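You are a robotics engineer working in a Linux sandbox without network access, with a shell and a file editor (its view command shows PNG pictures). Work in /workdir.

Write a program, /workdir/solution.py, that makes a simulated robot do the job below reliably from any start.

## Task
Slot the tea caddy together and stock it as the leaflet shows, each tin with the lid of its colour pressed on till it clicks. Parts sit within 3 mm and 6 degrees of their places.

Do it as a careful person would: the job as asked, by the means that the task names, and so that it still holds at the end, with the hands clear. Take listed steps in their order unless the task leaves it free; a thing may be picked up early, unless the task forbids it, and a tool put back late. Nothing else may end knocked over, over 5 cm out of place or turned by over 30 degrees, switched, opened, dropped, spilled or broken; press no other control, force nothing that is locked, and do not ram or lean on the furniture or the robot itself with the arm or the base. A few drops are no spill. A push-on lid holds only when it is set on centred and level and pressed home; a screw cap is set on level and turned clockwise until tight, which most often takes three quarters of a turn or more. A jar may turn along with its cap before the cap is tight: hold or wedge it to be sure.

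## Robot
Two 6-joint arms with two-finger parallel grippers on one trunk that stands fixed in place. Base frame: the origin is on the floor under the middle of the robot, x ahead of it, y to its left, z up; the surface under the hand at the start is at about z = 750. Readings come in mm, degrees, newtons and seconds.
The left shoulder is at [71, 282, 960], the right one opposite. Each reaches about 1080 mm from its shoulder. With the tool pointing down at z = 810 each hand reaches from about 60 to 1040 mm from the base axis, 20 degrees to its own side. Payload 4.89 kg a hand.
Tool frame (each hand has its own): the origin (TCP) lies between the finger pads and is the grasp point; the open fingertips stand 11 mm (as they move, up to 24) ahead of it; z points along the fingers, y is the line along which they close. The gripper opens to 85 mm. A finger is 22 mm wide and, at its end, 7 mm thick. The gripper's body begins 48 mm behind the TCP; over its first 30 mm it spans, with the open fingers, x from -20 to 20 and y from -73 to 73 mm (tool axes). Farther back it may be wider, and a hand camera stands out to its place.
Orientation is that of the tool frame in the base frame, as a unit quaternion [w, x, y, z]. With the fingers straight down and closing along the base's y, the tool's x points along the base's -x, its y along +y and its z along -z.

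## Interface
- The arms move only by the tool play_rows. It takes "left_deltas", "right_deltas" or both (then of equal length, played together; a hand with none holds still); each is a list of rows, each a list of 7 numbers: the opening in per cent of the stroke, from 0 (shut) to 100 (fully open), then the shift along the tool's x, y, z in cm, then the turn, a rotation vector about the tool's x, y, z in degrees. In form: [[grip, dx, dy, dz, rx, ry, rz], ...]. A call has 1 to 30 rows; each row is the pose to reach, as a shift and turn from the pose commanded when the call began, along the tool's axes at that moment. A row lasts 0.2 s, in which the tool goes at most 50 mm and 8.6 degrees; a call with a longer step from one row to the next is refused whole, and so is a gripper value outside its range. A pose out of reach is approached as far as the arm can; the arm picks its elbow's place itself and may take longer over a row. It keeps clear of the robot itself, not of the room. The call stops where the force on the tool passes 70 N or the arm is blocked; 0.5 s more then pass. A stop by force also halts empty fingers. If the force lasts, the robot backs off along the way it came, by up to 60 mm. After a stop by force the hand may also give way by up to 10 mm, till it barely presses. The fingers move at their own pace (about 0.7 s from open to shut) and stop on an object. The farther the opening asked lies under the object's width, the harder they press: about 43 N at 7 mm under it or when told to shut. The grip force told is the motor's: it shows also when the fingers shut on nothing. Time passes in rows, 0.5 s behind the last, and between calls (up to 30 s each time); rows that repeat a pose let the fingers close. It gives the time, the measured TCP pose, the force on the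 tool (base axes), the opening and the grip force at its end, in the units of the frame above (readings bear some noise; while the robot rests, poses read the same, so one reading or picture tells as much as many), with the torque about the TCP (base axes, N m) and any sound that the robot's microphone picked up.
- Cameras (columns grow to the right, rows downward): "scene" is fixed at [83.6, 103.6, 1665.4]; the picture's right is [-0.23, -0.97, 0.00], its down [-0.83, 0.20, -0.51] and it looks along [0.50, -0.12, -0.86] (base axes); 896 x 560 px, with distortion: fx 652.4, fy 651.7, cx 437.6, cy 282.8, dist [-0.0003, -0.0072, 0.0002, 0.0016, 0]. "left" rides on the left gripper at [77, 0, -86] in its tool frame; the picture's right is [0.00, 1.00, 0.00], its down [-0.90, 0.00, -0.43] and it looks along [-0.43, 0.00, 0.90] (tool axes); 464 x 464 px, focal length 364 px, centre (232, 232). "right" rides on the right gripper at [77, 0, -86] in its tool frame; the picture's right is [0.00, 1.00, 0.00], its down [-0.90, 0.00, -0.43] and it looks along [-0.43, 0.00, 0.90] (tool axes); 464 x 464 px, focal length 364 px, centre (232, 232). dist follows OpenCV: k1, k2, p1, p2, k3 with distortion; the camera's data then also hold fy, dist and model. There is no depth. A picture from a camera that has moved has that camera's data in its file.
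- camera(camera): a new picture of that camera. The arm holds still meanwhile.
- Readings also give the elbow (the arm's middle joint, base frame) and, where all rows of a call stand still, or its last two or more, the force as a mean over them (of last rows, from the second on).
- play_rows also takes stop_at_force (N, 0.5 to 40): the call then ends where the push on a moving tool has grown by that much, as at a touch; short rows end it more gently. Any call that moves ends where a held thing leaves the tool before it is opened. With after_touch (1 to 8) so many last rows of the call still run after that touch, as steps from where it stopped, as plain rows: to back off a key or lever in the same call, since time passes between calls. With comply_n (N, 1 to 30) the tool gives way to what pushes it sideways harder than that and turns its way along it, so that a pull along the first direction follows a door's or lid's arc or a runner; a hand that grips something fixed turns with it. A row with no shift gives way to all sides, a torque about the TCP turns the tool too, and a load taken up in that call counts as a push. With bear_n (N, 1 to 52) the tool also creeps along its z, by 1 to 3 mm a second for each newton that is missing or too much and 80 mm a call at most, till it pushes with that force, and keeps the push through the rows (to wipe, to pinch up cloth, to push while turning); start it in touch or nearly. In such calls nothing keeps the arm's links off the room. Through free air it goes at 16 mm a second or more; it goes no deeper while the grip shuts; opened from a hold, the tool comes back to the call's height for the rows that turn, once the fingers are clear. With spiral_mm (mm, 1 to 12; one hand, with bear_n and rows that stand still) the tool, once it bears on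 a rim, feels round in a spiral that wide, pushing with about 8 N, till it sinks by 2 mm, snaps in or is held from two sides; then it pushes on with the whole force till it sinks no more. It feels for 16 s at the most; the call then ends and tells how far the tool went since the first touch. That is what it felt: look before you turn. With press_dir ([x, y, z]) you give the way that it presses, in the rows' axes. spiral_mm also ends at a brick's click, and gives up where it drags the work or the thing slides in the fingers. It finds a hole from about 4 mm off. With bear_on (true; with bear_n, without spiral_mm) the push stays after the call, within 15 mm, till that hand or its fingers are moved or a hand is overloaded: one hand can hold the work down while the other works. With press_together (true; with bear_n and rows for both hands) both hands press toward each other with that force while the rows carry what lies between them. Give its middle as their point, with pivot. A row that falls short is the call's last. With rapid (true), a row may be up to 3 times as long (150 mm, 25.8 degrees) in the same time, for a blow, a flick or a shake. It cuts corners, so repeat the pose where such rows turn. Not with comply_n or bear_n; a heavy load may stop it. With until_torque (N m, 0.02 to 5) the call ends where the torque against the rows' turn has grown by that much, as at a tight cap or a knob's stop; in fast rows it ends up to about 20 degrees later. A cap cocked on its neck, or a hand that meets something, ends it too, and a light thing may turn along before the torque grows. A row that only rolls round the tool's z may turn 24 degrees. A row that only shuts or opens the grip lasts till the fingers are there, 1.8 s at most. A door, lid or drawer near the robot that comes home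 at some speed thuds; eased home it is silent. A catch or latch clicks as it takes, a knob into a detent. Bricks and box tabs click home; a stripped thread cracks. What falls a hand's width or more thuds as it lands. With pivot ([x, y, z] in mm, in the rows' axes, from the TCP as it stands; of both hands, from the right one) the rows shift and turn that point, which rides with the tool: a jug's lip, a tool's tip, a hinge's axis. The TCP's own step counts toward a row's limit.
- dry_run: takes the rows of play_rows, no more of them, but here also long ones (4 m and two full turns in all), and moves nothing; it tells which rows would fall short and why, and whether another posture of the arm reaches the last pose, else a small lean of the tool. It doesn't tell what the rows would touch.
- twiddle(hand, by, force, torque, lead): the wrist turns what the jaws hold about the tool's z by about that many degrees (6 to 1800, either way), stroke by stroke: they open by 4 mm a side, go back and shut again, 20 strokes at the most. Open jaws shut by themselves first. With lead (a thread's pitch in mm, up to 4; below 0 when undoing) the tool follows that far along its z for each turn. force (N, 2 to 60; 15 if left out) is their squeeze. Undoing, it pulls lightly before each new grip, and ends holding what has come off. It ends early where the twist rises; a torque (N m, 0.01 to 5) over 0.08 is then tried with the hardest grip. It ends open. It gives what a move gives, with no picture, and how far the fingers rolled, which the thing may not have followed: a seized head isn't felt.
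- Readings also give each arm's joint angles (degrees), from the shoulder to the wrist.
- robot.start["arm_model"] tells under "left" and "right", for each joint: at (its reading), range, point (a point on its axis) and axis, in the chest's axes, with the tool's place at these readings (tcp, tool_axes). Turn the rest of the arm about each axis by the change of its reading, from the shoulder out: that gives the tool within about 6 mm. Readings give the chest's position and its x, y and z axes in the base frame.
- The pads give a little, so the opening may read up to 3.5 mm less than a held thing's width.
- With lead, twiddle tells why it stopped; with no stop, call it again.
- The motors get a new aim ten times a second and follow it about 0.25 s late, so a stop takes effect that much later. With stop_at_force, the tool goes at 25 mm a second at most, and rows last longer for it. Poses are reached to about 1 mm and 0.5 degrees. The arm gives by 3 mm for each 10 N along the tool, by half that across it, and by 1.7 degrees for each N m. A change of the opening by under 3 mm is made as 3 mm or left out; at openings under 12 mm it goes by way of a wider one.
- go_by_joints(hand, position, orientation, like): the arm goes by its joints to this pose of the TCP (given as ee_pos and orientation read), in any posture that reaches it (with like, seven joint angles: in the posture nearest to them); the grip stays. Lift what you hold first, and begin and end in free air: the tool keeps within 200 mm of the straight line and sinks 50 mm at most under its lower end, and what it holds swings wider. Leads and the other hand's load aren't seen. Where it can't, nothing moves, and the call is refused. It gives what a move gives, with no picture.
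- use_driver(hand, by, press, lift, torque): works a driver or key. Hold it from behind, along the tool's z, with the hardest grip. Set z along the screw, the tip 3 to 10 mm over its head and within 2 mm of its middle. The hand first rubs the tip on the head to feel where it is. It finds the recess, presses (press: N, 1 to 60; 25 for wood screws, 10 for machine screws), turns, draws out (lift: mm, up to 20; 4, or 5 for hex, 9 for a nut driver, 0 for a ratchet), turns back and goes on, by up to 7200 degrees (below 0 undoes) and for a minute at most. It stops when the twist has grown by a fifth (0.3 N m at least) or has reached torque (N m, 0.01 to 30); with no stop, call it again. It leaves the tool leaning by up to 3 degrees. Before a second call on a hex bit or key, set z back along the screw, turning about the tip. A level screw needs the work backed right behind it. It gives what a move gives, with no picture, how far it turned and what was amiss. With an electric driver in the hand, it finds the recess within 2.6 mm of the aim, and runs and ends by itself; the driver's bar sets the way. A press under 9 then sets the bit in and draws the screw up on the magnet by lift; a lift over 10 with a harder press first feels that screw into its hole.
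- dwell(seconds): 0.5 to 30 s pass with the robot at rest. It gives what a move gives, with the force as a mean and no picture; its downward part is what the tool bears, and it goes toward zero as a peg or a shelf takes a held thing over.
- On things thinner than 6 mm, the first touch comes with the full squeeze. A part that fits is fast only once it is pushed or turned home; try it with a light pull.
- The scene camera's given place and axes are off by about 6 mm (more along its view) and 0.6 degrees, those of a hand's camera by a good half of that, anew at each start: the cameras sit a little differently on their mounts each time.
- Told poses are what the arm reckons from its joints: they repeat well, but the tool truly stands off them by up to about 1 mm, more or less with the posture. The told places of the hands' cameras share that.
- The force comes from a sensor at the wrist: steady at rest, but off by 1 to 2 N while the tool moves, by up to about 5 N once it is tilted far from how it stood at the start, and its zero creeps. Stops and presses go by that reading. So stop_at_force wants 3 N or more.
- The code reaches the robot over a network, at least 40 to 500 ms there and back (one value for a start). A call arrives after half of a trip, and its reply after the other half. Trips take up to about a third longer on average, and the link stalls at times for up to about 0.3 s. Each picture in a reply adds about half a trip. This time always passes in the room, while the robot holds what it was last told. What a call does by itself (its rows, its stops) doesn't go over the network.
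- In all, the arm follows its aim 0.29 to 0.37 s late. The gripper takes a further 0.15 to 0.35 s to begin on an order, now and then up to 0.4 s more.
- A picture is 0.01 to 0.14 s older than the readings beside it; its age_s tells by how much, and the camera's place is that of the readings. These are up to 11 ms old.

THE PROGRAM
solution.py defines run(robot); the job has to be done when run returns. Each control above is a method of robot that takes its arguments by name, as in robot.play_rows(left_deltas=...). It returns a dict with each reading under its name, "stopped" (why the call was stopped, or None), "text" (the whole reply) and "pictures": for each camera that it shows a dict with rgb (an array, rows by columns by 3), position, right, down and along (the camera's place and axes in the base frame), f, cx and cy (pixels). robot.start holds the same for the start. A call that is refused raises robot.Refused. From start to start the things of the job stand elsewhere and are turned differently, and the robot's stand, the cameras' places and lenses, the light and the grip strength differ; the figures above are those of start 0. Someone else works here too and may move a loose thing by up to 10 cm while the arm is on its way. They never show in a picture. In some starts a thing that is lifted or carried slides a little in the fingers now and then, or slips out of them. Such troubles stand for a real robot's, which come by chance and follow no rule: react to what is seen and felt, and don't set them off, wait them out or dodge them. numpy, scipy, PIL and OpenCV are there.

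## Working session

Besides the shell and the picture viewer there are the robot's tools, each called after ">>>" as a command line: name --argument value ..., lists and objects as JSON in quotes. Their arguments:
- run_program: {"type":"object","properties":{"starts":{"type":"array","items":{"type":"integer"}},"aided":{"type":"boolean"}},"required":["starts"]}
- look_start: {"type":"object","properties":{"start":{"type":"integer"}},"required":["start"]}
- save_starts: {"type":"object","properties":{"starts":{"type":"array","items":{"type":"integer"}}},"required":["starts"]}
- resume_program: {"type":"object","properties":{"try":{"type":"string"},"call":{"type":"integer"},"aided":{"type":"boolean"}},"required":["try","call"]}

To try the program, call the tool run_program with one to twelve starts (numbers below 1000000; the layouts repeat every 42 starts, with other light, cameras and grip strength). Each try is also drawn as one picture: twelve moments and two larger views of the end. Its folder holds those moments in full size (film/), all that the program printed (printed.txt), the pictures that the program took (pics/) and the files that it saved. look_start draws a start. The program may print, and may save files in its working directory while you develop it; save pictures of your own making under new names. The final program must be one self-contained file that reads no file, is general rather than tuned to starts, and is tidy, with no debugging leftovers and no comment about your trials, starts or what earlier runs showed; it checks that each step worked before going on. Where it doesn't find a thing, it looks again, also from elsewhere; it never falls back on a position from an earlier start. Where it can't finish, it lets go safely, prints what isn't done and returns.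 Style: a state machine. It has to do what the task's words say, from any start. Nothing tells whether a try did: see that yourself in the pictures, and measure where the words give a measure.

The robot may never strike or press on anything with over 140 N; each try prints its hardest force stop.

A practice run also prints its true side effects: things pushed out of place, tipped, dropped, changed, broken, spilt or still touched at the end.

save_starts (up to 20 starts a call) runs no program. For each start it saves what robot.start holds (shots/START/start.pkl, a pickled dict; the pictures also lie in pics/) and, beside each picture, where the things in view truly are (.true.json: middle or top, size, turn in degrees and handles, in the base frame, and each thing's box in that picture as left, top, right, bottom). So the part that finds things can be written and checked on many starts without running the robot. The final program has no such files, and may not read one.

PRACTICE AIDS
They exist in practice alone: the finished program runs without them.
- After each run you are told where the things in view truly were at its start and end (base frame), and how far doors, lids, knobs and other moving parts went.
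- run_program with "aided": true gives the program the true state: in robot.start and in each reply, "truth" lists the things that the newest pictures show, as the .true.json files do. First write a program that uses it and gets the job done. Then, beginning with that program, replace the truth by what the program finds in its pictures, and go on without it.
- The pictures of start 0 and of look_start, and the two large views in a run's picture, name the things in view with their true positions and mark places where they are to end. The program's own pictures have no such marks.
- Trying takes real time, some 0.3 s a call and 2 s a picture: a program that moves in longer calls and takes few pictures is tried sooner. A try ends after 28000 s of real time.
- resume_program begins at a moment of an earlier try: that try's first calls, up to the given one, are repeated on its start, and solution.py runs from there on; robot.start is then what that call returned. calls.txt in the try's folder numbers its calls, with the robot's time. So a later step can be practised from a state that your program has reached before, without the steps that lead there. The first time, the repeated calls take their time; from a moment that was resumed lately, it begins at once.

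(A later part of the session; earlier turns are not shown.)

```bash
cd /workdir && cat src/d_view.py src/e_parts.py
```

```text
# ---------------------------------------------------------------- pictures

HUES = {"red": (2, 8, 0.45), "yellow": (48, 7, 0.6), "green": (136, 25, 0.35), "blue": (219, 10, 0.5),
        "brown": (23, 8, 0.38), "wood": (35, 9, 0.33), "board": (27, 10, 0.33)}


def ramp(value, zero, one):
    return np.clip((value - zero) / (one - zero), 0, 1)


def lookup(image, uv):
    """The image's values at pixel places of any array shape."""
    cloud = uv.reshape(-1, 2).astype(np.float32)
    rows = -(-len(cloud) // 1024)
    cloud = np.resize(cloud, (max(rows, 1), 1024, 2))
    found = cv2.remap(image, cloud, None, cv2.INTER_LINEAR, borderMode=cv2.BORDER_CONSTANT, borderValue=0)
    return found.reshape(-1, *image.shape[2:])[:uv[..., 0].size].reshape(uv.shape[:-1] + image.shape[2:])


class View:
    """A picture with its camera; that of a hand follows the calibration of that hand's mount."""

    def __init__(self, picture, arm=None):
        self.rgb = np.asarray(picture["rgb"])[..., :3]
        axes = np.stack([picture["right"], picture["down"], picture["along"]], 1)
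        self.told = pose(picture["position"], Rotation.from_matrix(axes).as_matrix())
        self.focal = np.array([picture["f"], picture.get("fy", picture["f"])])
        self.centre = np.array([picture["cx"], picture["cy"]]) - 0.5
        self.dist = picture.get("dist")
        self.arm = arm
        self.tool, self.opening = (self.told @ inv(CAMERA_MOUNT), arm.opening) if arm else (None, None)
        self.held = arm.load.shape.at(self.tool @ arm.load.in_hand) if arm and arm.load else []

    @property
    def camera(self):
        return nudged(self.told, self.arm.mount) if self.arm else self.told

    @property
    def eye(self):
        return self.camera[:3, 3]

    def project(self, points, camera=None):
        q = apply(inv(self.camera if camera is None else camera), points)
        depth = np.maximum(q[..., 2], 1.0)
        x, y = np.clip(q[..., 0] / depth, -3, 3), np.clip(q[..., 1] / depth, -3, 3)
        if self.dist is not None:
            k1, k2, p1, p2, k3 = self.dist
            r2 = np.minimum(x * x + y * y, 1.5)
            gain = 1 + r2 * (k1 + r2 * (k2 + r2 * k3))
            x, y = x * gain + 2 * p1 * x * y + p2 * (r2 + 2 * x * x), y * gain + p1 * (r2 + 2 * y * y) + 2 * p2 * x * y
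        return np.stack([x, y], -1) * self.focal + self.centre

    def cover(self, solids, grow=0):
        """The pixels that the solids take up, grown by so many pixels."""
        mask = np.zeros(self.rgb.shape[:2], np.uint8)
        back = inv(self.camera)
        for solid in solids:
            corners = solid.corners()
            if (apply(back, corners)[:, 2] < 5).any():
                corners = solid.skin(solid.half.max() / 8)
                corners = corners[apply(back, corners)[:, 2] > 5]
            if len(corners) > 2:
                cv2.fillConvexPoly(mask, cv2.convexHull(self.project(corners).round().astype(np.int32)), 1)
        return cv2.dilate(mask, np.ones((2 * grow + 1, 2 * grow + 1), np.uint8)) > 0

    def clear(self):
        """1 where a pixel shows the room, 0 at the border and behind the hand's own fingers."""
        mask = np.zeros(self.rgb.shape[:2], np.float32)
        mask[3:-3, 3:-3] = 1
        if self.arm:
            fingers = [s.moved(self.tool) for s in finger_solids(self.opening) + PALM_SOLIDS[:2]]
            mask[self.cover(fingers, 3 if self.arm.calibrated else 14)] = 0
        return mask

    def sees(self, points, hiders=()):
        """For each point: whether it is in the picture with none of the solids before it."""
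        seen, hiders = lookup(self.clear, self.project(points)) > 0.99, [*hiders, *self.held]
        if seen.any() and hiders:
            points = points + 2 * unit(self.eye - points)
            middle = points[seen].mean(0)
            sight = self.eye + np.linspace(0, 1, 40)[:, None] * (middle - self.eye)
            reach = np.linalg.norm(points[seen] - middle, axis=1).max() + 12
            for solid in hiders:
                if solid.distance(sight).min() < reach:
                    seen &= ~solid.hides(self.eye, points, 0.7)
        return seen

    @property
    def warmth(self):
        """For each pixel: how far its red exceeds its blue, as a share of its brightness."""
        red, green, blue = cv2.split(cv2.GaussianBlur(self.rgb.astype(np.float32), (0, 0), 1.3))
        return (red - blue) / (red + green + blue + 6)

    @property
    @functools.lru_cache(maxsize=8)
    def smooth(self):
        return cv2.GaussianBlur(self.rgb.astype(np.float32), (0, 0), 0.7)

    @functools.lru_cache(maxsize=18)
    def gradients(self, blur):
        """Per pixel the sums over the colours of gx*gx, gx*gy and gy*gy, in units of the picture's grain."""
        image = cv2.GaussianBlur(self.rgb.astype(np.float32), (0, 0), blur) * np.float32(blur / 8.8)
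        gx, gy = cv2.Sobel(image, -1, 1, 0), cv2.Sobel(image, -1, 0, 1)
        tensor = cv2.merge([cv2.transform(product, np.ones((1, 3))) for product in (gx * gx, gx * gy, gy * gy)])
        return tensor / np.float32(max(np.percentile(tensor[::3, ::3, 0] + tensor[::3, ::3, 2], 40), 0.3))

    def edginess(self, uv, normal, blur=1.1):
        """From 0 to 1: how clearly an edge with this normal passes through each pixel place."""
        xx, xy, yy = np.moveaxis(lookup(self.gradients(blur), uv), -1, 0)
        across = xx * normal[..., 0] ** 2 + 2 * xy * normal[..., 0] * normal[..., 1] + yy * normal[..., 1] ** 2
        strength = np.maximum(np.sqrt(np.maximum(across, 0)) - np.sqrt(np.maximum(xx + yy - across, 0)) - 0.7, 0)
        return strength / (strength + 4.0)

    @property
    @functools.lru_cache(maxsize=20)
    def hsv(self):
        """Hue, saturation and value, with the camera's colour cast taken out."""
        image = cv2.GaussianBlur(self.rgb.astype(np.float32), (0, 0), 0.9) + 2
        pixels = image[::4, ::4].reshape(-1, 3)
        tint = pixels / pixels.mean(1, keepdims=True)
        grey = tint[(np.ptp(tint, axis=1) < 0.3) & (pixels.mean(1) > 20)]
        cast = np.median(grey, 0) / (0.975, 0.995, 1.03) if len(grey) > 300 else np.ones(3)
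        return cv2.cvtColor((image / np.clip(cast, 0.92, 1.08) / 255).astype(np.float32), cv2.COLOR_RGB2HSV)

    @functools.lru_cache(maxsize=20)
    def likeness(self, colour):
        """From 0 to 1 for each pixel: how much it is of that colour. White is warmer than the grey of the tray."""
        hue, saturation, value = cv2.split(self.hsv)
        if colour == "white":
            level = float(np.percentile(value[self.clear > 0], 25))
            warm = np.maximum(ramp(self.warmth - self.arm.grey, 0.007, 0.018), ramp(value, 0.95, 0.99))
            return warm * ramp(saturation, 0.24, 0.14) * ramp(value, min(1.5 * level, 0.24), min(3.6 * level, 0.6))
        middle, spread, strength = HUES[colour]
        return (ramp(np.abs(wrap(hue - middle)), 1.6 * spread, spread) * ramp(saturation, 0.55 * strength, strength)
                * ramp(value * saturation, 0.02, 0.04))

    def snap(self, uv, normal, reach):
        """The offset along the normal to the best edge within reach, and whether there is one."""
        steps = np.arange(-reach - 0.75, reach + 0.76, 0.25)
        along = np.stack([normal[:, 1], -normal[:, 0]], -1)
        line = uv[:, None] + normal[:, None] * steps[:, None]
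        profile = sum(lookup(self.smooth, line + k * along[:, None]) for k in (-1.2, 0, 1.2)) / 3
        slope = np.linalg.norm(profile[:, 4:] - profile[:, :-4], axis=2)
        places = steps[3:-3]
        before, peak, after = slope[:, :-2], slope[:, 1:-1], slope[:, 2:]
        merit = np.where((peak >= before) & (peak >= after), peak / (1 + (places / reach) ** 2), 0)
        rows, best = np.arange(len(uv)), merit.argmax(1)
        before, peak, after = before[rows, best], peak[rows, best], after[rows, best]
        offset = places[best] + 0.125 * np.clip((after - before) / (2 * peak - before - after + 1e-6), -1, 1)
        weight = self.edginess(uv + normal * offset[:, None], normal) * (merit[rows, best] > 0)
        return offset, weight


# ---------------------------------------------------------------- fitting shapes to pictures

class Shape:
    """The solids of a thing and the edges that it shows: straight lines, rims (radius, z) and round sides."""

    def __init__(self, solids, lines=(), rims=(), sides=(), spacing=4.0, detail=None):
        self.solids, self.lines, self.sides, self.spacing = solids, lines, sides, spacing
        self.detail = solids if detail is None else detail
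        points, ways = [], []
        for a, b in lines:
            a, way = np.array(a, float), np.subtract(b, a)
            count = max(3, int(np.linalg.norm(way) / spacing))
            points.append(a + way * (np.arange(count)[:, None] + 1) / (count + 1))
            ways.append(np.tile(unit(way), (count, 1)))
        for radius, z in rims:
            angles = np.linspace(0, 2 * np.pi, int(2 * np.pi * radius / spacing), endpoint=False)
            ring = np.stack([np.cos(angles), np.sin(angles), 0 * angles], -1)
            points.append(radius * ring + z * Z)
            ways.append(np.cross(Z, ring))
        self.points, self.ways = np.vstack(points), np.vstack(ways)

    def skin(self):
        return np.vstack([solid.skin(7.0) for solid in self.solids])

    def at(self, T):
        return [solid.moved(T) for solid in self.solids]

    def edges(self, T, view, hiders=()):
        """Points and directions, in the shape's frame, of the edges that this view can show."""
        eye = apply(inv(T), view.eye)
        points, ways = [self.points], [self.ways]
        for (radius, low, high), sign in itertools.product(self.sides, (1, -1)):
            if np.hypot(*eye[:2]) > radius + 5:
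                angle = np.arctan2(eye[1], eye[0]) + sign * np.arccos(radius / np.hypot(*eye[:2]))
                heights = np.linspace(low, high, max(2, int((high - low) / self.spacing)) + 2)[1:-1, None]
                points.append(radius * np.array([np.cos(angle), np.sin(angle), 0]) + heights * Z)
                ways.append(np.tile(Z, (len(heights), 1)))
        points, ways = np.vstack(points), np.vstack(ways)
        placed = apply(T, points)
        seen = np.linalg.norm(view.project(placed + ways @ T[:3, :3].T) - view.project(placed), axis=1) > 0.15
        for solid in self.detail:
            seen &= ~solid.hides(eye, points, -0.25)
        seen[seen] = view.sees(placed[seen], hiders)
        return points[seen], ways[seen]


def project_edges(view, poses, points, ways):
    """Pixel places and normals of edge points, for one pose or a stack of them."""
    axes = np.swapaxes(poses[..., :3, :3], -1, -2)
    placed = points @ axes + poses[..., None, :3, 3]
    uv = view.project(placed)
    along = unit(view.project(placed + ways @ axes) - uv)
    return uv, np.stack([-along[..., 1], along[..., 0]], -1)


def edge_scores(shape, poses, views, hiders=(), tolerance=0.0, most=160):
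    """For each of some nearby poses, from 0 to 1: how well edges within the tolerance bear the shape out."""
    poses = np.asarray(poses)
    total, count = np.zeros(len(poses)), 0
    middle = poses[np.linalg.norm(poses[:, :3, 3] - poses[:, :3, 3].mean(0), axis=1).argmin()]
    for view in views:
        points, ways = shape.edges(middle, view, hiders)
        every = len(points) // most + 1
        if len(points):
            pixels = tolerance * view.focal[0] / np.linalg.norm(apply(middle, points.mean(0)) - view.eye)
            blur = 1.1 if pixels < 2.5 else 2.0 if pixels < 5 else 3.5
            for i in range(0, len(poses), 2000):
                uv, normal = project_edges(view, poses[i:i + 2000], points[::every], ways[::every])
                total[i:i + 2000] += every * view.edginess(uv, normal, blur).sum(1)
            count += len(points)
    return total / max(count, 20)


def pose_grid(T, **spans):
    """Poses round T; each of x, y, z, rx, ry, rz that is given as (half range, step) is varied."""
    names = ("x", "y", "z", "rx", "ry", "rz")
    values = [np.arange(-round(spans[n][0] / spans[n][1]), round(spans[n][0] / spans[n][1]) + 1) * spans[n][1]
              if n in spans else [0.0] for n in names]
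    steps = np.stack(np.meshgrid(*values), -1).reshape(-1, 6)
    grid = np.tile(np.eye(4), (len(steps), 1, 1))
    grid[:, :3, :3], grid[:, :3, 3] = turn(steps[:, 3:]), steps[:, :3]
    return T @ grid


def sweep(shape, T, views, hiders=(), about=None, **spans):
    """The pose of a grid round T, along its own axes or those of about, at which the edges fit best."""
    about = T if about is None else about
    grid = pose_grid(about, **spans) @ inv(about) @ T
    tolerance = max(step for name, (_, step) in spans.items() if len(name) == 1)
    return grid[edge_scores(shape, grid, views, hiders, tolerance).argmax()]


def refine(shape, start, views, slack, hiders=(), reaches=(3.0, 2.0, 1.5), arm=None, about=None):
    """Fits the pose to the edges; slack is how far it may stray along and about its own axes or those of about.

    With arm, that hand's camera mount is fitted along. Returns the pose and the share of edge points borne out."""
    about = start if about is None else about
    slack = np.r_[np.maximum(slack, 1e-3), [4.0] * 3 + [0.5] * 3 if arm else []]
    step = np.r_[np.zeros(6), arm.mount if arm else []]
    support = 0.0
    for reach in reaches:
        T, matches, count = stepped(start, step, about), [], 0
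        for view in views:
            points, ways = shape.edges(T, view, hiders)
            count += len(points)
            if len(points):
                uv, normal = project_edges(view, T, points, ways)
                offset, weight = view.snap(uv, normal, reach)
                matches.append((view, points, uv + normal * offset[:, None], normal, weight))
        if count < 8:
            return T, 0.0

        def misses(step):
            T = stepped(start, step, about)
            return np.concatenate([((view.project(apply(T, points), nudged(view.told, step[6:]) if arm else None) - found)
                                    * normal).sum(1) for view, points, found, normal, _ in matches])

        weights = np.concatenate([match[4] for match in matches])
        miss = misses(step)
        slopes = np.stack([(misses(step + 0.01 * e) - miss) / 0.01 for e in np.eye(len(step))], 1)
        change = np.zeros(len(step))
        for k in range(6):
            w = weights / (1 + ((miss + slopes @ change) / (reach / min(1 + k, 3.5))) ** 2)
            change = -np.linalg.solve((slopes.T * w) @ slopes + np.diag(slack ** -2.0), (slopes.T * w) @ miss + step / slack ** 2)
        step = step + change
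        support = ((np.abs(miss + slopes @ change) < 0.9) & (weights > 0.15)).sum() / max(count, 20)
        if arm:
            arm.mount = step[6:]
    return stepped(start, step, about), support


# ---------------------------------------------------------------- the parts
# Each shape's origin is the middle of its underside. The caddy's x runs from left to right, its y to the back.

TABLE_Z = 750.0
TABLE_WIDTH = 695.0
BASE_TOP, GROOVE_FLOOR, PITCH = 20.0, 10.0, 68.0
WALL_TOP = BASE_TOP + 44.0
NOTCH_DEPTH = 22.0
TRAY_TOP, FIN_TOP = 6.0, 26.5
RACK_FLOOR, RACK_PITCH = 8.0, 34.0
TIN_HEIGHT, POT_HEIGHT, LID_HEIGHT, CLIP_HEIGHT = 74.0, 70.0, 14.0, 21.0
CLIP_DEPTH, LID_SEAT = 18.0, 63.0
TEA_COLOURS, POT_COLOURS = ("green", "red", "yellow"), ("white", "brown", "blue")


def outline(x0, y0, x1, y1, z):
    corners = [(x0, y0, z), (x1, y0, z), (x1, y1, z), (x0, y1, z)]
    return list(zip(corners, corners[1:] + corners[:1]))


def box_lines(x0, y0, z0, x1, y1, z1):
    return (outline(x0, y0, x1, y1, z0) + outline(x0, y0, x1, y1, z1)
            + [((x, y, z0), (x, y, z1)) for x in (x0, x1) for y in (y0, y1)])


def wall_shape(length, height, notches, from_top):
    """A 5 mm board along x with notches in its upper or lower edge."""
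    cut, back = (height, 0.0) if from_top else (0.0, height)
    floor = height - NOTCH_DEPTH if from_top else NOTCH_DEPTH
    lead = cut + 1.5 * np.sign(floor - cut)
    ends = [-length / 2] + [x + side * 2.8 for x in notches for side in (-1, 1)] + [length / 2]
    detail, lines = [box((ends[0], -2.5, back), (ends[-1], 2.5, floor))], []
    for x0, x1 in zip(ends[::2], ends[1::2]):
        detail.append(box((x0, -2.5, back), (x1, 2.5, lead)))
        detail.append(box((x0 + 1.5 * (x0 > ends[0]), -2.5, back), (x1 - 1.5 * (x1 < ends[-1]), 2.5, cut)))
        lines += [((x0 + 1, y, cut), (x1 - 1, y, cut)) for y in (-2.5, 2.5)]
    for y in (-2.5, 2.5):
        lines += [((ends[0], y, back), (ends[-1], y, back))] + [((x, y, 0), (x, y, height)) for x in (ends[0], ends[-1])]
        lines += [((x, y, floor), (x, y, lead)) for x in ends[1:-1]] + [((x - 2.2, y, floor), (x + 2.2, y, floor)) for x in notches]
    lines += [((x, -2.2, z), (x, 2.2, z)) for x in (ends[0], ends[-1]) for z in (0, height)]
    lines += [((x, -2.2, z), (x, 2.2, z)) for x in ends[1:-1] for z in (floor, lead)]
    return Shape([box((ends[0], -2.5, 0), (ends[-1], 2.5, height))], lines, detail=detail)


def joined(parts, spacing):
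    """One shape made of (shape, pose) pairs."""
    return Shape([solid for shape, T in parts for solid in shape.at(T)],
                 [apply(T, line) for shape, T in parts for line in shape.lines
                  if np.linalg.norm(np.subtract(*line)) > 30], spacing=spacing,
                 detail=[solid.moved(T) for shape, T in parts for solid in shape.detail])


GROOVES = PITCH * np.array([-1.5, -0.5, 0.5, 1.5])
BASE = Shape([box((-123, -90, 0), (123, 90, BASE_TOP))], outline(-123, -90, 123, 90, BASE_TOP))
GROOVED_BASE = Shape(BASE.solids, BASE.lines + [((x + s, -78, BASE_TOP), (x + s, 78, BASE_TOP)) for x in GROOVES for s in (-3, 3)])
SHORT_WALL = wall_shape(160, 54, (-PITCH, 0, PITCH), True)
LONG_WALL = wall_shape(228, 44, GROOVES, False)
TALL_WALL = wall_shape(228, 105, GROOVES, False)
WALL_PLACES = ([(SHORT_WALL, flat((x, 0, GROOVE_FLOOR), 90)) for x in GROOVES]
               + [(shape, flat((0, y, BASE_TOP))) for shape, y in zip((LONG_WALL, LONG_WALL, TALL_WALL), (-PITCH, 0, PITCH))])
TIN = Shape([drum(26, 0, 64), drum(24, 60, TIN_HEIGHT)], rims=[(26, 0), (22.9, TIN_HEIGHT)], sides=[(26, 2, 60)], spacing=3,
            detail=[drum(26, 0, 62), drum(22.9, 60, TIN_HEIGHT)])
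POT = Shape([drum(25, 0, POT_HEIGHT), drum(22, 60, 88)], rims=[(25, 0), (25, POT_HEIGHT), (23, POT_HEIGHT)],
            sides=[(25, 2, 68)], spacing=3, detail=[drum(25, 0, POT_HEIGHT), drum(20.5, 60, 86)])
LID = Shape([drum(27.3, 0, LID_HEIGHT)], rims=[(27.3, 0), (27.2, LID_HEIGHT - 0.2)], sides=[(27.3, 1, 13)], spacing=3)
CLIP = Shape([box((-20, -5.5, 0), (20, 5.5, CLIP_HEIGHT))], box_lines(-20, -5.5, 0, 20, 5.5, CLIP_HEIGHT), spacing=2)

TABLE = Shape([box((0, 0, -40), (TABLE_WIDTH, 1200, 0))],
              [((0, 0, 0), (TABLE_WIDTH, 0, 0))] + [((x, 0, 0), (x, 700, 0)) for x in (0, TABLE_WIDTH)], spacing=10)
ROOM_WALL = box((TABLE_WIDTH, -2000, -750), (TABLE_WIDTH + 400, 2500, 1500))
TRAY = Shape([box((-130, -145, 0), (130, 145, TRAY_TOP))] + [box((x - 20, -124, 0), (x + 20, -119.4, FIN_TOP)) for x in (-80, 4, 88)],
             outline(-130, -145, 130, 145, TRAY_TOP), spacing=8)
RACK = Shape([box((-126, -60, 0), (126, 60, 22))], outline(-126, -60, 126, 60, 22), spacing=8)
RACK_WALLS = [TALL_WALL, LONG_WALL, LONG_WALL] + [SHORT_WALL] * 4
SHEET = pose((0, 0, 8.5), turn(X * 59.7))
LEAFLET = Shape([box((-210, 0, -4), (210, 299, 0)).moved(SHEET), box((-210, 0, 0), (210, 170, 4)),
                 box((-210, 100, 0), (210, 170, 170))],
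                [apply(SHEET, line) for line in outline(-210, 0, 210, 299, 0)], spacing=8)
LEAFLET.detail = []
PLAN_MIDDLE, PLAN_PITCH, PLAN_TINS, PLAN_POTS, PLAN_CLIPS = 100.6, 25.6, 58.0, 32.5, 19.3
ROBOT_BODY = [box((-110, -520, 0), (150, 520, 800)), drum(45, 800, 1500).moved(pose((-40, 0, 0))),
              drum(70, 790, 900).moved(pose((60, 420, 0))), drum(70, 790, 900).moved(pose((60, -420, 0)))]

# The middles of the areas in which the fixtures are searched for, along the table's axes.
BASE_ON_TABLE, RACK_ON_TABLE = flat((185, 160, 0)), flat((199, 390, 0))
TRAY_ON_TABLE, LEAFLET_ON_TABLE = flat((485, 185, 0)), flat((320, 550, 0))
STOCK_AREA, LEAFLET_AREA = box((0, 0, 0), (TABLE_WIDTH, 1200, 120)), box((0, 490, 0), (TABLE_WIDTH - 130, 1200, 275))


def rack_slot(index):
    return flat(((index - 3) * RACK_PITCH, 0, RACK_FLOOR), 90)


FULL_RACK = joined([(shape, rack_slot(i)) for i, shape in enumerate(RACK_WALLS)], 8)
ON_TABLE = (8, 8, 1.0, 0, 0, 3)
```

```bash
cd /workdir && cat src/h_cell.py
```

```text
# ---------------------------------------------------------------- the robot among its things

SURE, SEEN = 0.68, 0.45
SLIDING = (5, 5, 8)


def upright(T):
    return T[2, 2] > 0.8


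class Thing:
    """A part or a fixture: what it is, where it was last seen and, while it is held, how it sits in the hand."""

    def __init__(self, name, shape, T=None, colour=None):
        self.name, self.shape, self.T, self.colour = name, shape, T, colour
        self.in_hand, self.width, self.strayed, self.seen = None, None, False, True

    @property
    def solids(self):
        return [] if self.T is None else self.shape.at(self.T)

    @property
    def middle(self):
        return self.solids[0].T[:3, 3]


class Cell:
    """Both arms and all that is known of the room round them."""

    def __init__(self, robot):
        self.robot, self.readings = robot, dict(robot.start)
        self.arms = [Arm(robot, hand, self.readings) for hand in HANDS]
        self.left, self.right = self.arms
        self.table = Thing("table", TABLE)
        self.base = Thing("base", BASE)
        self.tray = Thing("tray", TRAY)
        self.rack = Thing("rack", RACK)
        self.leaflet = Thing("leaflet", LEAFLET)
        self.parts = []
        self.unexplored = [box((260, -1500, 0), (1800, 1500, TABLE_Z + 220))]

    def things(self, without=()):
        everything = [self.table, self.base, self.tray, self.rack, self.leaflet] + self.parts
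        return [t for t in everything if t.T is not None and t.in_hand is None and t not in without]

    def hiders(self, without=()):
        return [solid for thing in self.things((self.table, *without)) for solid in thing.solids]

    def other(self, arm):
        return self.right if arm is self.left else self.left

    def room(self, without=()):
        """All that stands still and must not be touched."""
        wall = [] if self.table.T is None else [ROOM_WALL.moved(self.table.T)]
        return ROBOT_BODY + wall + self.unexplored + [solid for thing in self.things(without) for solid in thing.solids]

    def go(self, arm, goal, grip=None):
        """Takes a free way to goal, parking the other arm first, and elsewhere if it is still in the way."""
        other = self.other(arm)
        if self.table.T is not None and not other.parked:
            self.park(other)
        way = arm.route(goal, self.room() + other.solids())
        if way is None and self.table.T is not None and arm.route(goal, self.room()):
            self.park(other, clear_of=goal)
            way = arm.route(goal, self.room() + other.solids())
        if way is None:
            raise NoWay(f"the {arm.hand} arm finds no free way")
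        arm.parked = False
        arm.move(*way, grip=grip)

    def park(self, arm, clear_of=None):
        """Draws an arm back to its own side; with clear_of, well away from the other arm at that pose."""
        room, other = self.room(), self.other(arm)
        for height, bearing, radius in itertools.product((1120, 1250), (40, 25, 10, 0, -15, -30, 65, 90), (300, 380)):
            way = turn(Z * arm.side * bearing) @ X
            goal = pose(arm.shoulder * (1, 1, 0) + radius * way + height * Z, hand_down(heading(way)))
            if arm.arm_clearance(goal, room)[0] < 15 or arm.hand_clearance(goal, arm.swept(), room)[0] < 25:
                continue
            if clear_of is not None and other.arm_clearance(clear_of, arm.solids(goal))[0] < 20:
                continue
            path = arm.route(goal, room + other.solids())
            if path:
                arm.move(*path)
                break
        arm.parked = True

    def vantages(self, arm, target, distance, without=(), leans=(-25, -10, 5, 20, 35), unlike=(), spread=30.0,
                 toward=None, size=15.0):
        """Tool poses, the handiest first, from which the hand's camera has the target in clear sight.

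        The line of sight differs by about spread from those of the views in unlike and is near the direction toward."""
        mount = nudged(CAMERA_MOUNT, arm.mount)
        poses, costs = [], []
        for yaw, lean, scale, aside in itertools.product(range(0, 360, 15), leans, (1.0, 1.25), (0, 14)):
            axes = hand_down(yaw, lean)
            sight = axes @ turn(Y * aside) @ mount[:3, 2]
            T = pose(target - sight * distance * scale - axes @ mount[:3, 3], axes)
            gap, angle = apart(arm.aim, T)
            cost = gap / 200 + angle / 45 + 8 * (scale - 1) + aside / 20 + abs(lean) / 60
            cost += sum(max(0, spread - angle_between(sight, target - view.eye)) / 3 for view in unlike)
            costs.append(cost + (0 if toward is None else angle_between(sight, toward) / 3))
            poses.append(T)
        poses, costs = np.array(poses), np.array(costs)
        room, hiders = self.room(), self.hiders(without)
        spare = arm.arm_clearance(poses, room + (self.other(arm).solids() if self.other(arm).parked else []))
        marks = target + size * np.array([X, -X, Y, -Y, 0 * Z])
        for i in np.flatnonzero(spare > 0):
            eye = apply(poses[i], mount[:3, 3])
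            costs[i] += 12 * np.any([solid.hides(eye, marks) for solid in hiders] + [marks[:, 0] > np.inf], 0).mean()
        for i in costs.argsort():
            if spare[i] > 0 and arm.hand_clearance(poses[i], arm.swept(), room)[0] > 20:
                yield poses[i]

    def look(self, arm, target, distance, **options):
        """A view of the target from this hand's camera."""
        for T in itertools.islice(self.vantages(arm, np.asarray(target, float), distance, **options), 12):
            try:
                self.go(arm, T)
                return arm.picture()
            except NoWay:
                continue
        raise NoWay(f"the {arm.hand} hand finds no place to look from")

    def calibrate(self, arm):
        """Fits the camera's mount, and the base's pose with it, to views of the base from several sides."""
        views = []
        for bearing, slant, x, y in ((0, 0, 90, 0), (0, 0, -90, 0), (-90, 30, 60, 0), (0, 30, 0, 60), (90, 30, -60, 0),
                                     (180, 30, 0, -60)):
            toward = self.base.T[:3, :3] @ turn(Z * bearing) @ turn(-Y * slant) @ -Z
            views.append(self.look(arm, apply(self.base.T, (x, y, BASE_TOP)), 300, without=[self.base], toward=toward,
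                                   leans=(-25, 5)))
        first = arm is self.left
        slack, hiders, fits = (8, 8, 3, 0.1, 0.1, 3) if first else (2, 2, 1.5, 0.1, 0.1, 0.2), self.hiders([self.base]), []
        for depth in (0, -6, 6):
            arm.mount = np.r_[0, 0, depth, 0, 0, 0.0]
            T, outline_support = refine(BASE, self.base.T, views, slack, hiders, (12, 8, 5, 3, 2, 1.5), arm)
            _, support = refine(GROOVED_BASE, T, views, np.zeros(6), hiders, (1.5,))
            fits.append((T, (support + outline_support) / 2, arm.mount))
        T, support, arm.mount = max(fits, key=merit_of)
        gap, angle = apart(T, self.base.T)
        if support < 0.55 or not first and (gap > 5 or angle > 0.8):
            arm.mount = np.zeros(6)
            raise Trouble(f"the {arm.hand} camera does not bear out the base")
        if first:
            self.base.T = T
        else:
            shift = self.base.T[:3, 3] - T[:3, 3]
            arm.shift, arm.aim = arm.shift + shift, shifted(arm.aim, shift)
        arm.calibrated = True
        return views

    def balance(self, arm, views):
        """Notes how warm the tray's grey looks to this hand's camera."""
        x, y = np.meshgrid(np.arange(-122, 123, 5.0), np.arange(-112, 138, 5.0))
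        points, samples = apply(self.tray.T, np.stack([x, y, TRAY_TOP + 0 * x], -1).reshape(-1, 3)), []
        for view in views:
            uv = view.project(points[view.sees(points, self.hiders([self.tray]))])
            samples += list(lookup(view.warmth, uv)[lookup(view.hsv, uv)[:, 1] < 0.2])
        if len(samples) < 100:
            raise Trouble(f"the {arm.hand} camera does not show the tray")
        arm.grey = float(np.median(samples))

    def platforms(self):
        return [thing.solids[0] for thing in (self.tray, self.base, self.rack)]

    def riders(self, carrier):
        """The parts that stand on or in the base or the rack."""
        return [part for part in self.things() if part in self.parts
                and carrier.solids[0].distance(part.middle * (1, 1, 0) + carrier.middle[2] * Z) < 0.1]

    def walled(self, carrier):
        """The shape of the base or the rack together with the walls that stand in it, and all that may hide them."""
        walls = [part for part in self.riders(carrier) if part.shape in RACK_WALLS and part.seen and upright(part.T)]
        parts = [(carrier.shape, np.eye(4))] + [(wall.shape, inv(carrier.T) @ wall.T) for wall in walls]
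        return joined(parts, 4), self.hiders([carrier] + walls)

    def shift(self, carrier, T):
        """Notes a new pose of the base or the rack; what stands on it goes along."""
        for part in self.riders(carrier):
            part.T = T @ inv(carrier.T) @ part.T
        carrier.T = T

    def follow(self, carrier, views):
        """Notes just where the views show the base or the rack. Returns False if they show that it is not there."""
        shape, hiders = self.walled(carrier)
        if sum(len(shape.edges(carrier.T, view, hiders)[0]) for view in views) < 40:
            return True
        T, support = refine(shape, carrier.T, views, (1, 1, 0, 0, 0, 0.4), hiders, (4, 2.5, 1.5))
        if support > SURE:
            self.shift(carrier, T)
        return support > 0.55

    def relocate(self, arm, carrier):
        """Finds the base or the rack again after it has been moved."""
        shape, hiders = self.walled(carrier)
        if carrier is self.base and len(shape.solids) == 1:
            shape = GROOVED_BASE
        self.unexplored = [drum(260, 0, 130).moved(carrier.T)]
        views = []
        for _ in range(3):
            views.append(self.look(arm, carrier.middle, 440, without=[carrier], unlike=views, spread=22))
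        coarse = sweep(shape, carrier.T, views[:2], hiders, x=(114, 6), y=(114, 6), rz=(30, 2.5))
        fine = sweep(shape, coarse, views, hiders, x=(6, 1.5), y=(6, 1.5), rz=(2.4, 0.6))
        T, support = max((refine(shape, start, views, (5, 5, 0, 0, 0, 2), hiders, (4, 3, 2, 1.5))
                          for start in (carrier.T, coarse, fine)), key=merit_of)
        self.unexplored = []
        if support < SEEN:
            raise Trouble(f"the {carrier.name} is not to be found")
        self.shift(carrier, T)

    def has_moved(self, arm, carrier, views):
        """Keeps up with the base or the rack. Returns whether it had to be found in a new place."""
        before = carrier.T
        if self.follow(carrier, views):
            return False
        self.relocate(arm, carrier)
        return max(apart(before, carrier.T)) > 2

    def fit(self, thing, views):
        """The pose of a thing near where it is thought to be, and how well the views bear it out."""
        hiders = self.hiders([thing])
        found = fit_loose(thing.shape, thing.colour, thing.T, views, hiders)
        if found[1] < SURE:
            T = sweep(thing.shape, thing.T, views, hiders, x=(6, 1.5), y=(6, 1.5), z=(4.5, 1.5))
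            found = max(found, fit_loose(thing.shape, thing.colour, T, views, hiders), key=merit_of)
        return self.grounded(thing, *found, views)

    def fit_level(self, thing, T, views, play=SLIDING):
        """Like fit, for a thing that has the height and the tilt of T and so much play round it."""
        hiders = self.hiders([thing])
        found = fit_loose(thing.shape, thing.colour, T, views, hiders, play)
        if found[1] < SURE:
            T = sweep(thing.shape, T, views, hiders, flat(T[:3, 3], heading(T[:3, 0])), x=(1.5 * play[0], 1.5), y=(1.5 * play[1], 1.5))
            found = max(found, fit_loose(thing.shape, thing.colour, T, views, hiders, play), key=merit_of)
        return found

    def grounded(self, thing, T, merit, views):
        """The pose and merit of a loose thing, made to rest flat on the table or the tray if the views allow that."""
        up = T[:3, np.abs(T[2, :3]).argmax()]
        up = up * np.sign(up[2])
        level = pose(T[:3, 3], turn(unit(np.cross(up, Z)) * angle_between(up, Z)) @ T[:3, :3])
        rest = resting(thing.shape, level, self.platforms())[0]
        if thing.shape in RACK_WALLS or apart(rest, level)[1] > 0.1 or abs(rest[2, 3] - level[2, 3]) > 5 or up[2] < 0.98:
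            return T, merit
        found = fit_loose(thing.shape, thing.colour, rest, views, self.hiders([thing]), SLIDING)
        return found if found[1] > merit - 0.08 else (T, merit)

    def fit_held(self, thing, view):
        """How the thing sits in the fingers now, as it may have slid in them; None if the view does not show it."""
        view.held, start, pads = [], view.tool @ thing.in_hand, view.tool @ pose(12 * Z)
        slack = (1.5, 1, 1.5, 1, 1.5, 0.3)
        T, support = refine(thing.shape, start, [view], slack, reaches=(5, 3, 2), about=pads)
        if support < 0.8:
            slid = sweep(thing.shape, start, [view], about=pads, x=(14, 1), z=(14, 1), ry=(20, 2))
            slid, better = refine(thing.shape, slid, [view], slack, reaches=(4, 3, 2), about=pads)
            if better > support + 0.12:
                T, support = slid, better
        view.held = thing.shape.at(T)
        slide = inv(pads) @ T @ inv(start) @ pads
        step = np.r_[slide[:3, 3], turn_of(slide)] * (1, 0, 1, 0, 1, 0)
        return inv(view.tool) @ stepped(start, step, pads) if support > SEEN else None

    def find(self, thing, views):
        """The likeliest pose of a part whose place is not known, and its merit."""
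        if thing.shape not in RACK_WALLS:
            def search(*searched):
                return find_loose(thing.shape, thing.colour, views, self.table.T, self.platforms(), self.tray.solids[1:],
                                  self.hiders(searched))

            found = search(self.tray)
            if found[1] < SEEN and thing.strayed:
                T, merit = search(self.tray, self.base, self.rack)
                found = (T, merit) if merit > SURE else found
            if found[0] is None:
                return found
            return self.grounded(thing, *found, nearest_views(views, found[0][:3, 3] + 20 * Z, 5, self.hiders([self.tray])))
        slots = [self.rack.T @ rack_slot(i) for i in range(len(RACK_WALLS))]
        slots += [self.base.T @ place for shape, place in WALL_PLACES if shape is thing.shape]
        walls = [part.T[:3, 3] for part in self.things() if part.shape in RACK_WALLS]
        found = [(None, 0.0)]
        for slot in slots:
            if all(np.linalg.norm(slot[:3, 3] - wall) > 12 for wall in walls):
                T = sweep(thing.shape, slot, views, self.hiders(), x=(40, 2), rx=(8, 2))
                found.append(fit_loose(thing.shape, thing.colour, T, views, self.hiders()))
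        return max(found, key=merit_of)

    def amiss(self, parts, views):
        """Those of the parts whose places the views show without them."""
        def missing(part):
            hiders, skin = self.hiders([part]), apply(part.T, part.shape.skin)
            showing = [view for view in views if view.sees(skin, hiders).mean() > 0.6]
            return showing and colour_share(part.shape, part.T, part.colour, showing, hiders) < 0.2

        return [part for part in parts if missing(part)]

    def inspect(self, arm, thing, unlike=()):
        """A close and slanted view of a thing; of a flat one, from the side of a face."""
        solid = thing.solids[0]
        across = solid.T[:3, 1] if upright(solid.T) else solid.T[:3, 2]
        eye = unlike[-1].eye if unlike else arm.shoulder
        across = across * np.sign(across @ (thing.middle - eye)) * (-1 if unlike else 1)
        toward = None if solid.cylinder else (0.5 if upright(solid.T) else 0.9) * across - Z
        for scale in (1.0, 1.5):
            try:
                return self.look(arm, thing.middle + 0.5 * solid.half[2] * Z, scale * (190 + solid.half.max()), without=[thing],
                                 toward=toward, unlike=unlike, size=0.6 * min(solid.half[0], 25))
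            except NoWay:
                continue
        raise NoWay(f"the {thing.name} cannot be looked at")
```

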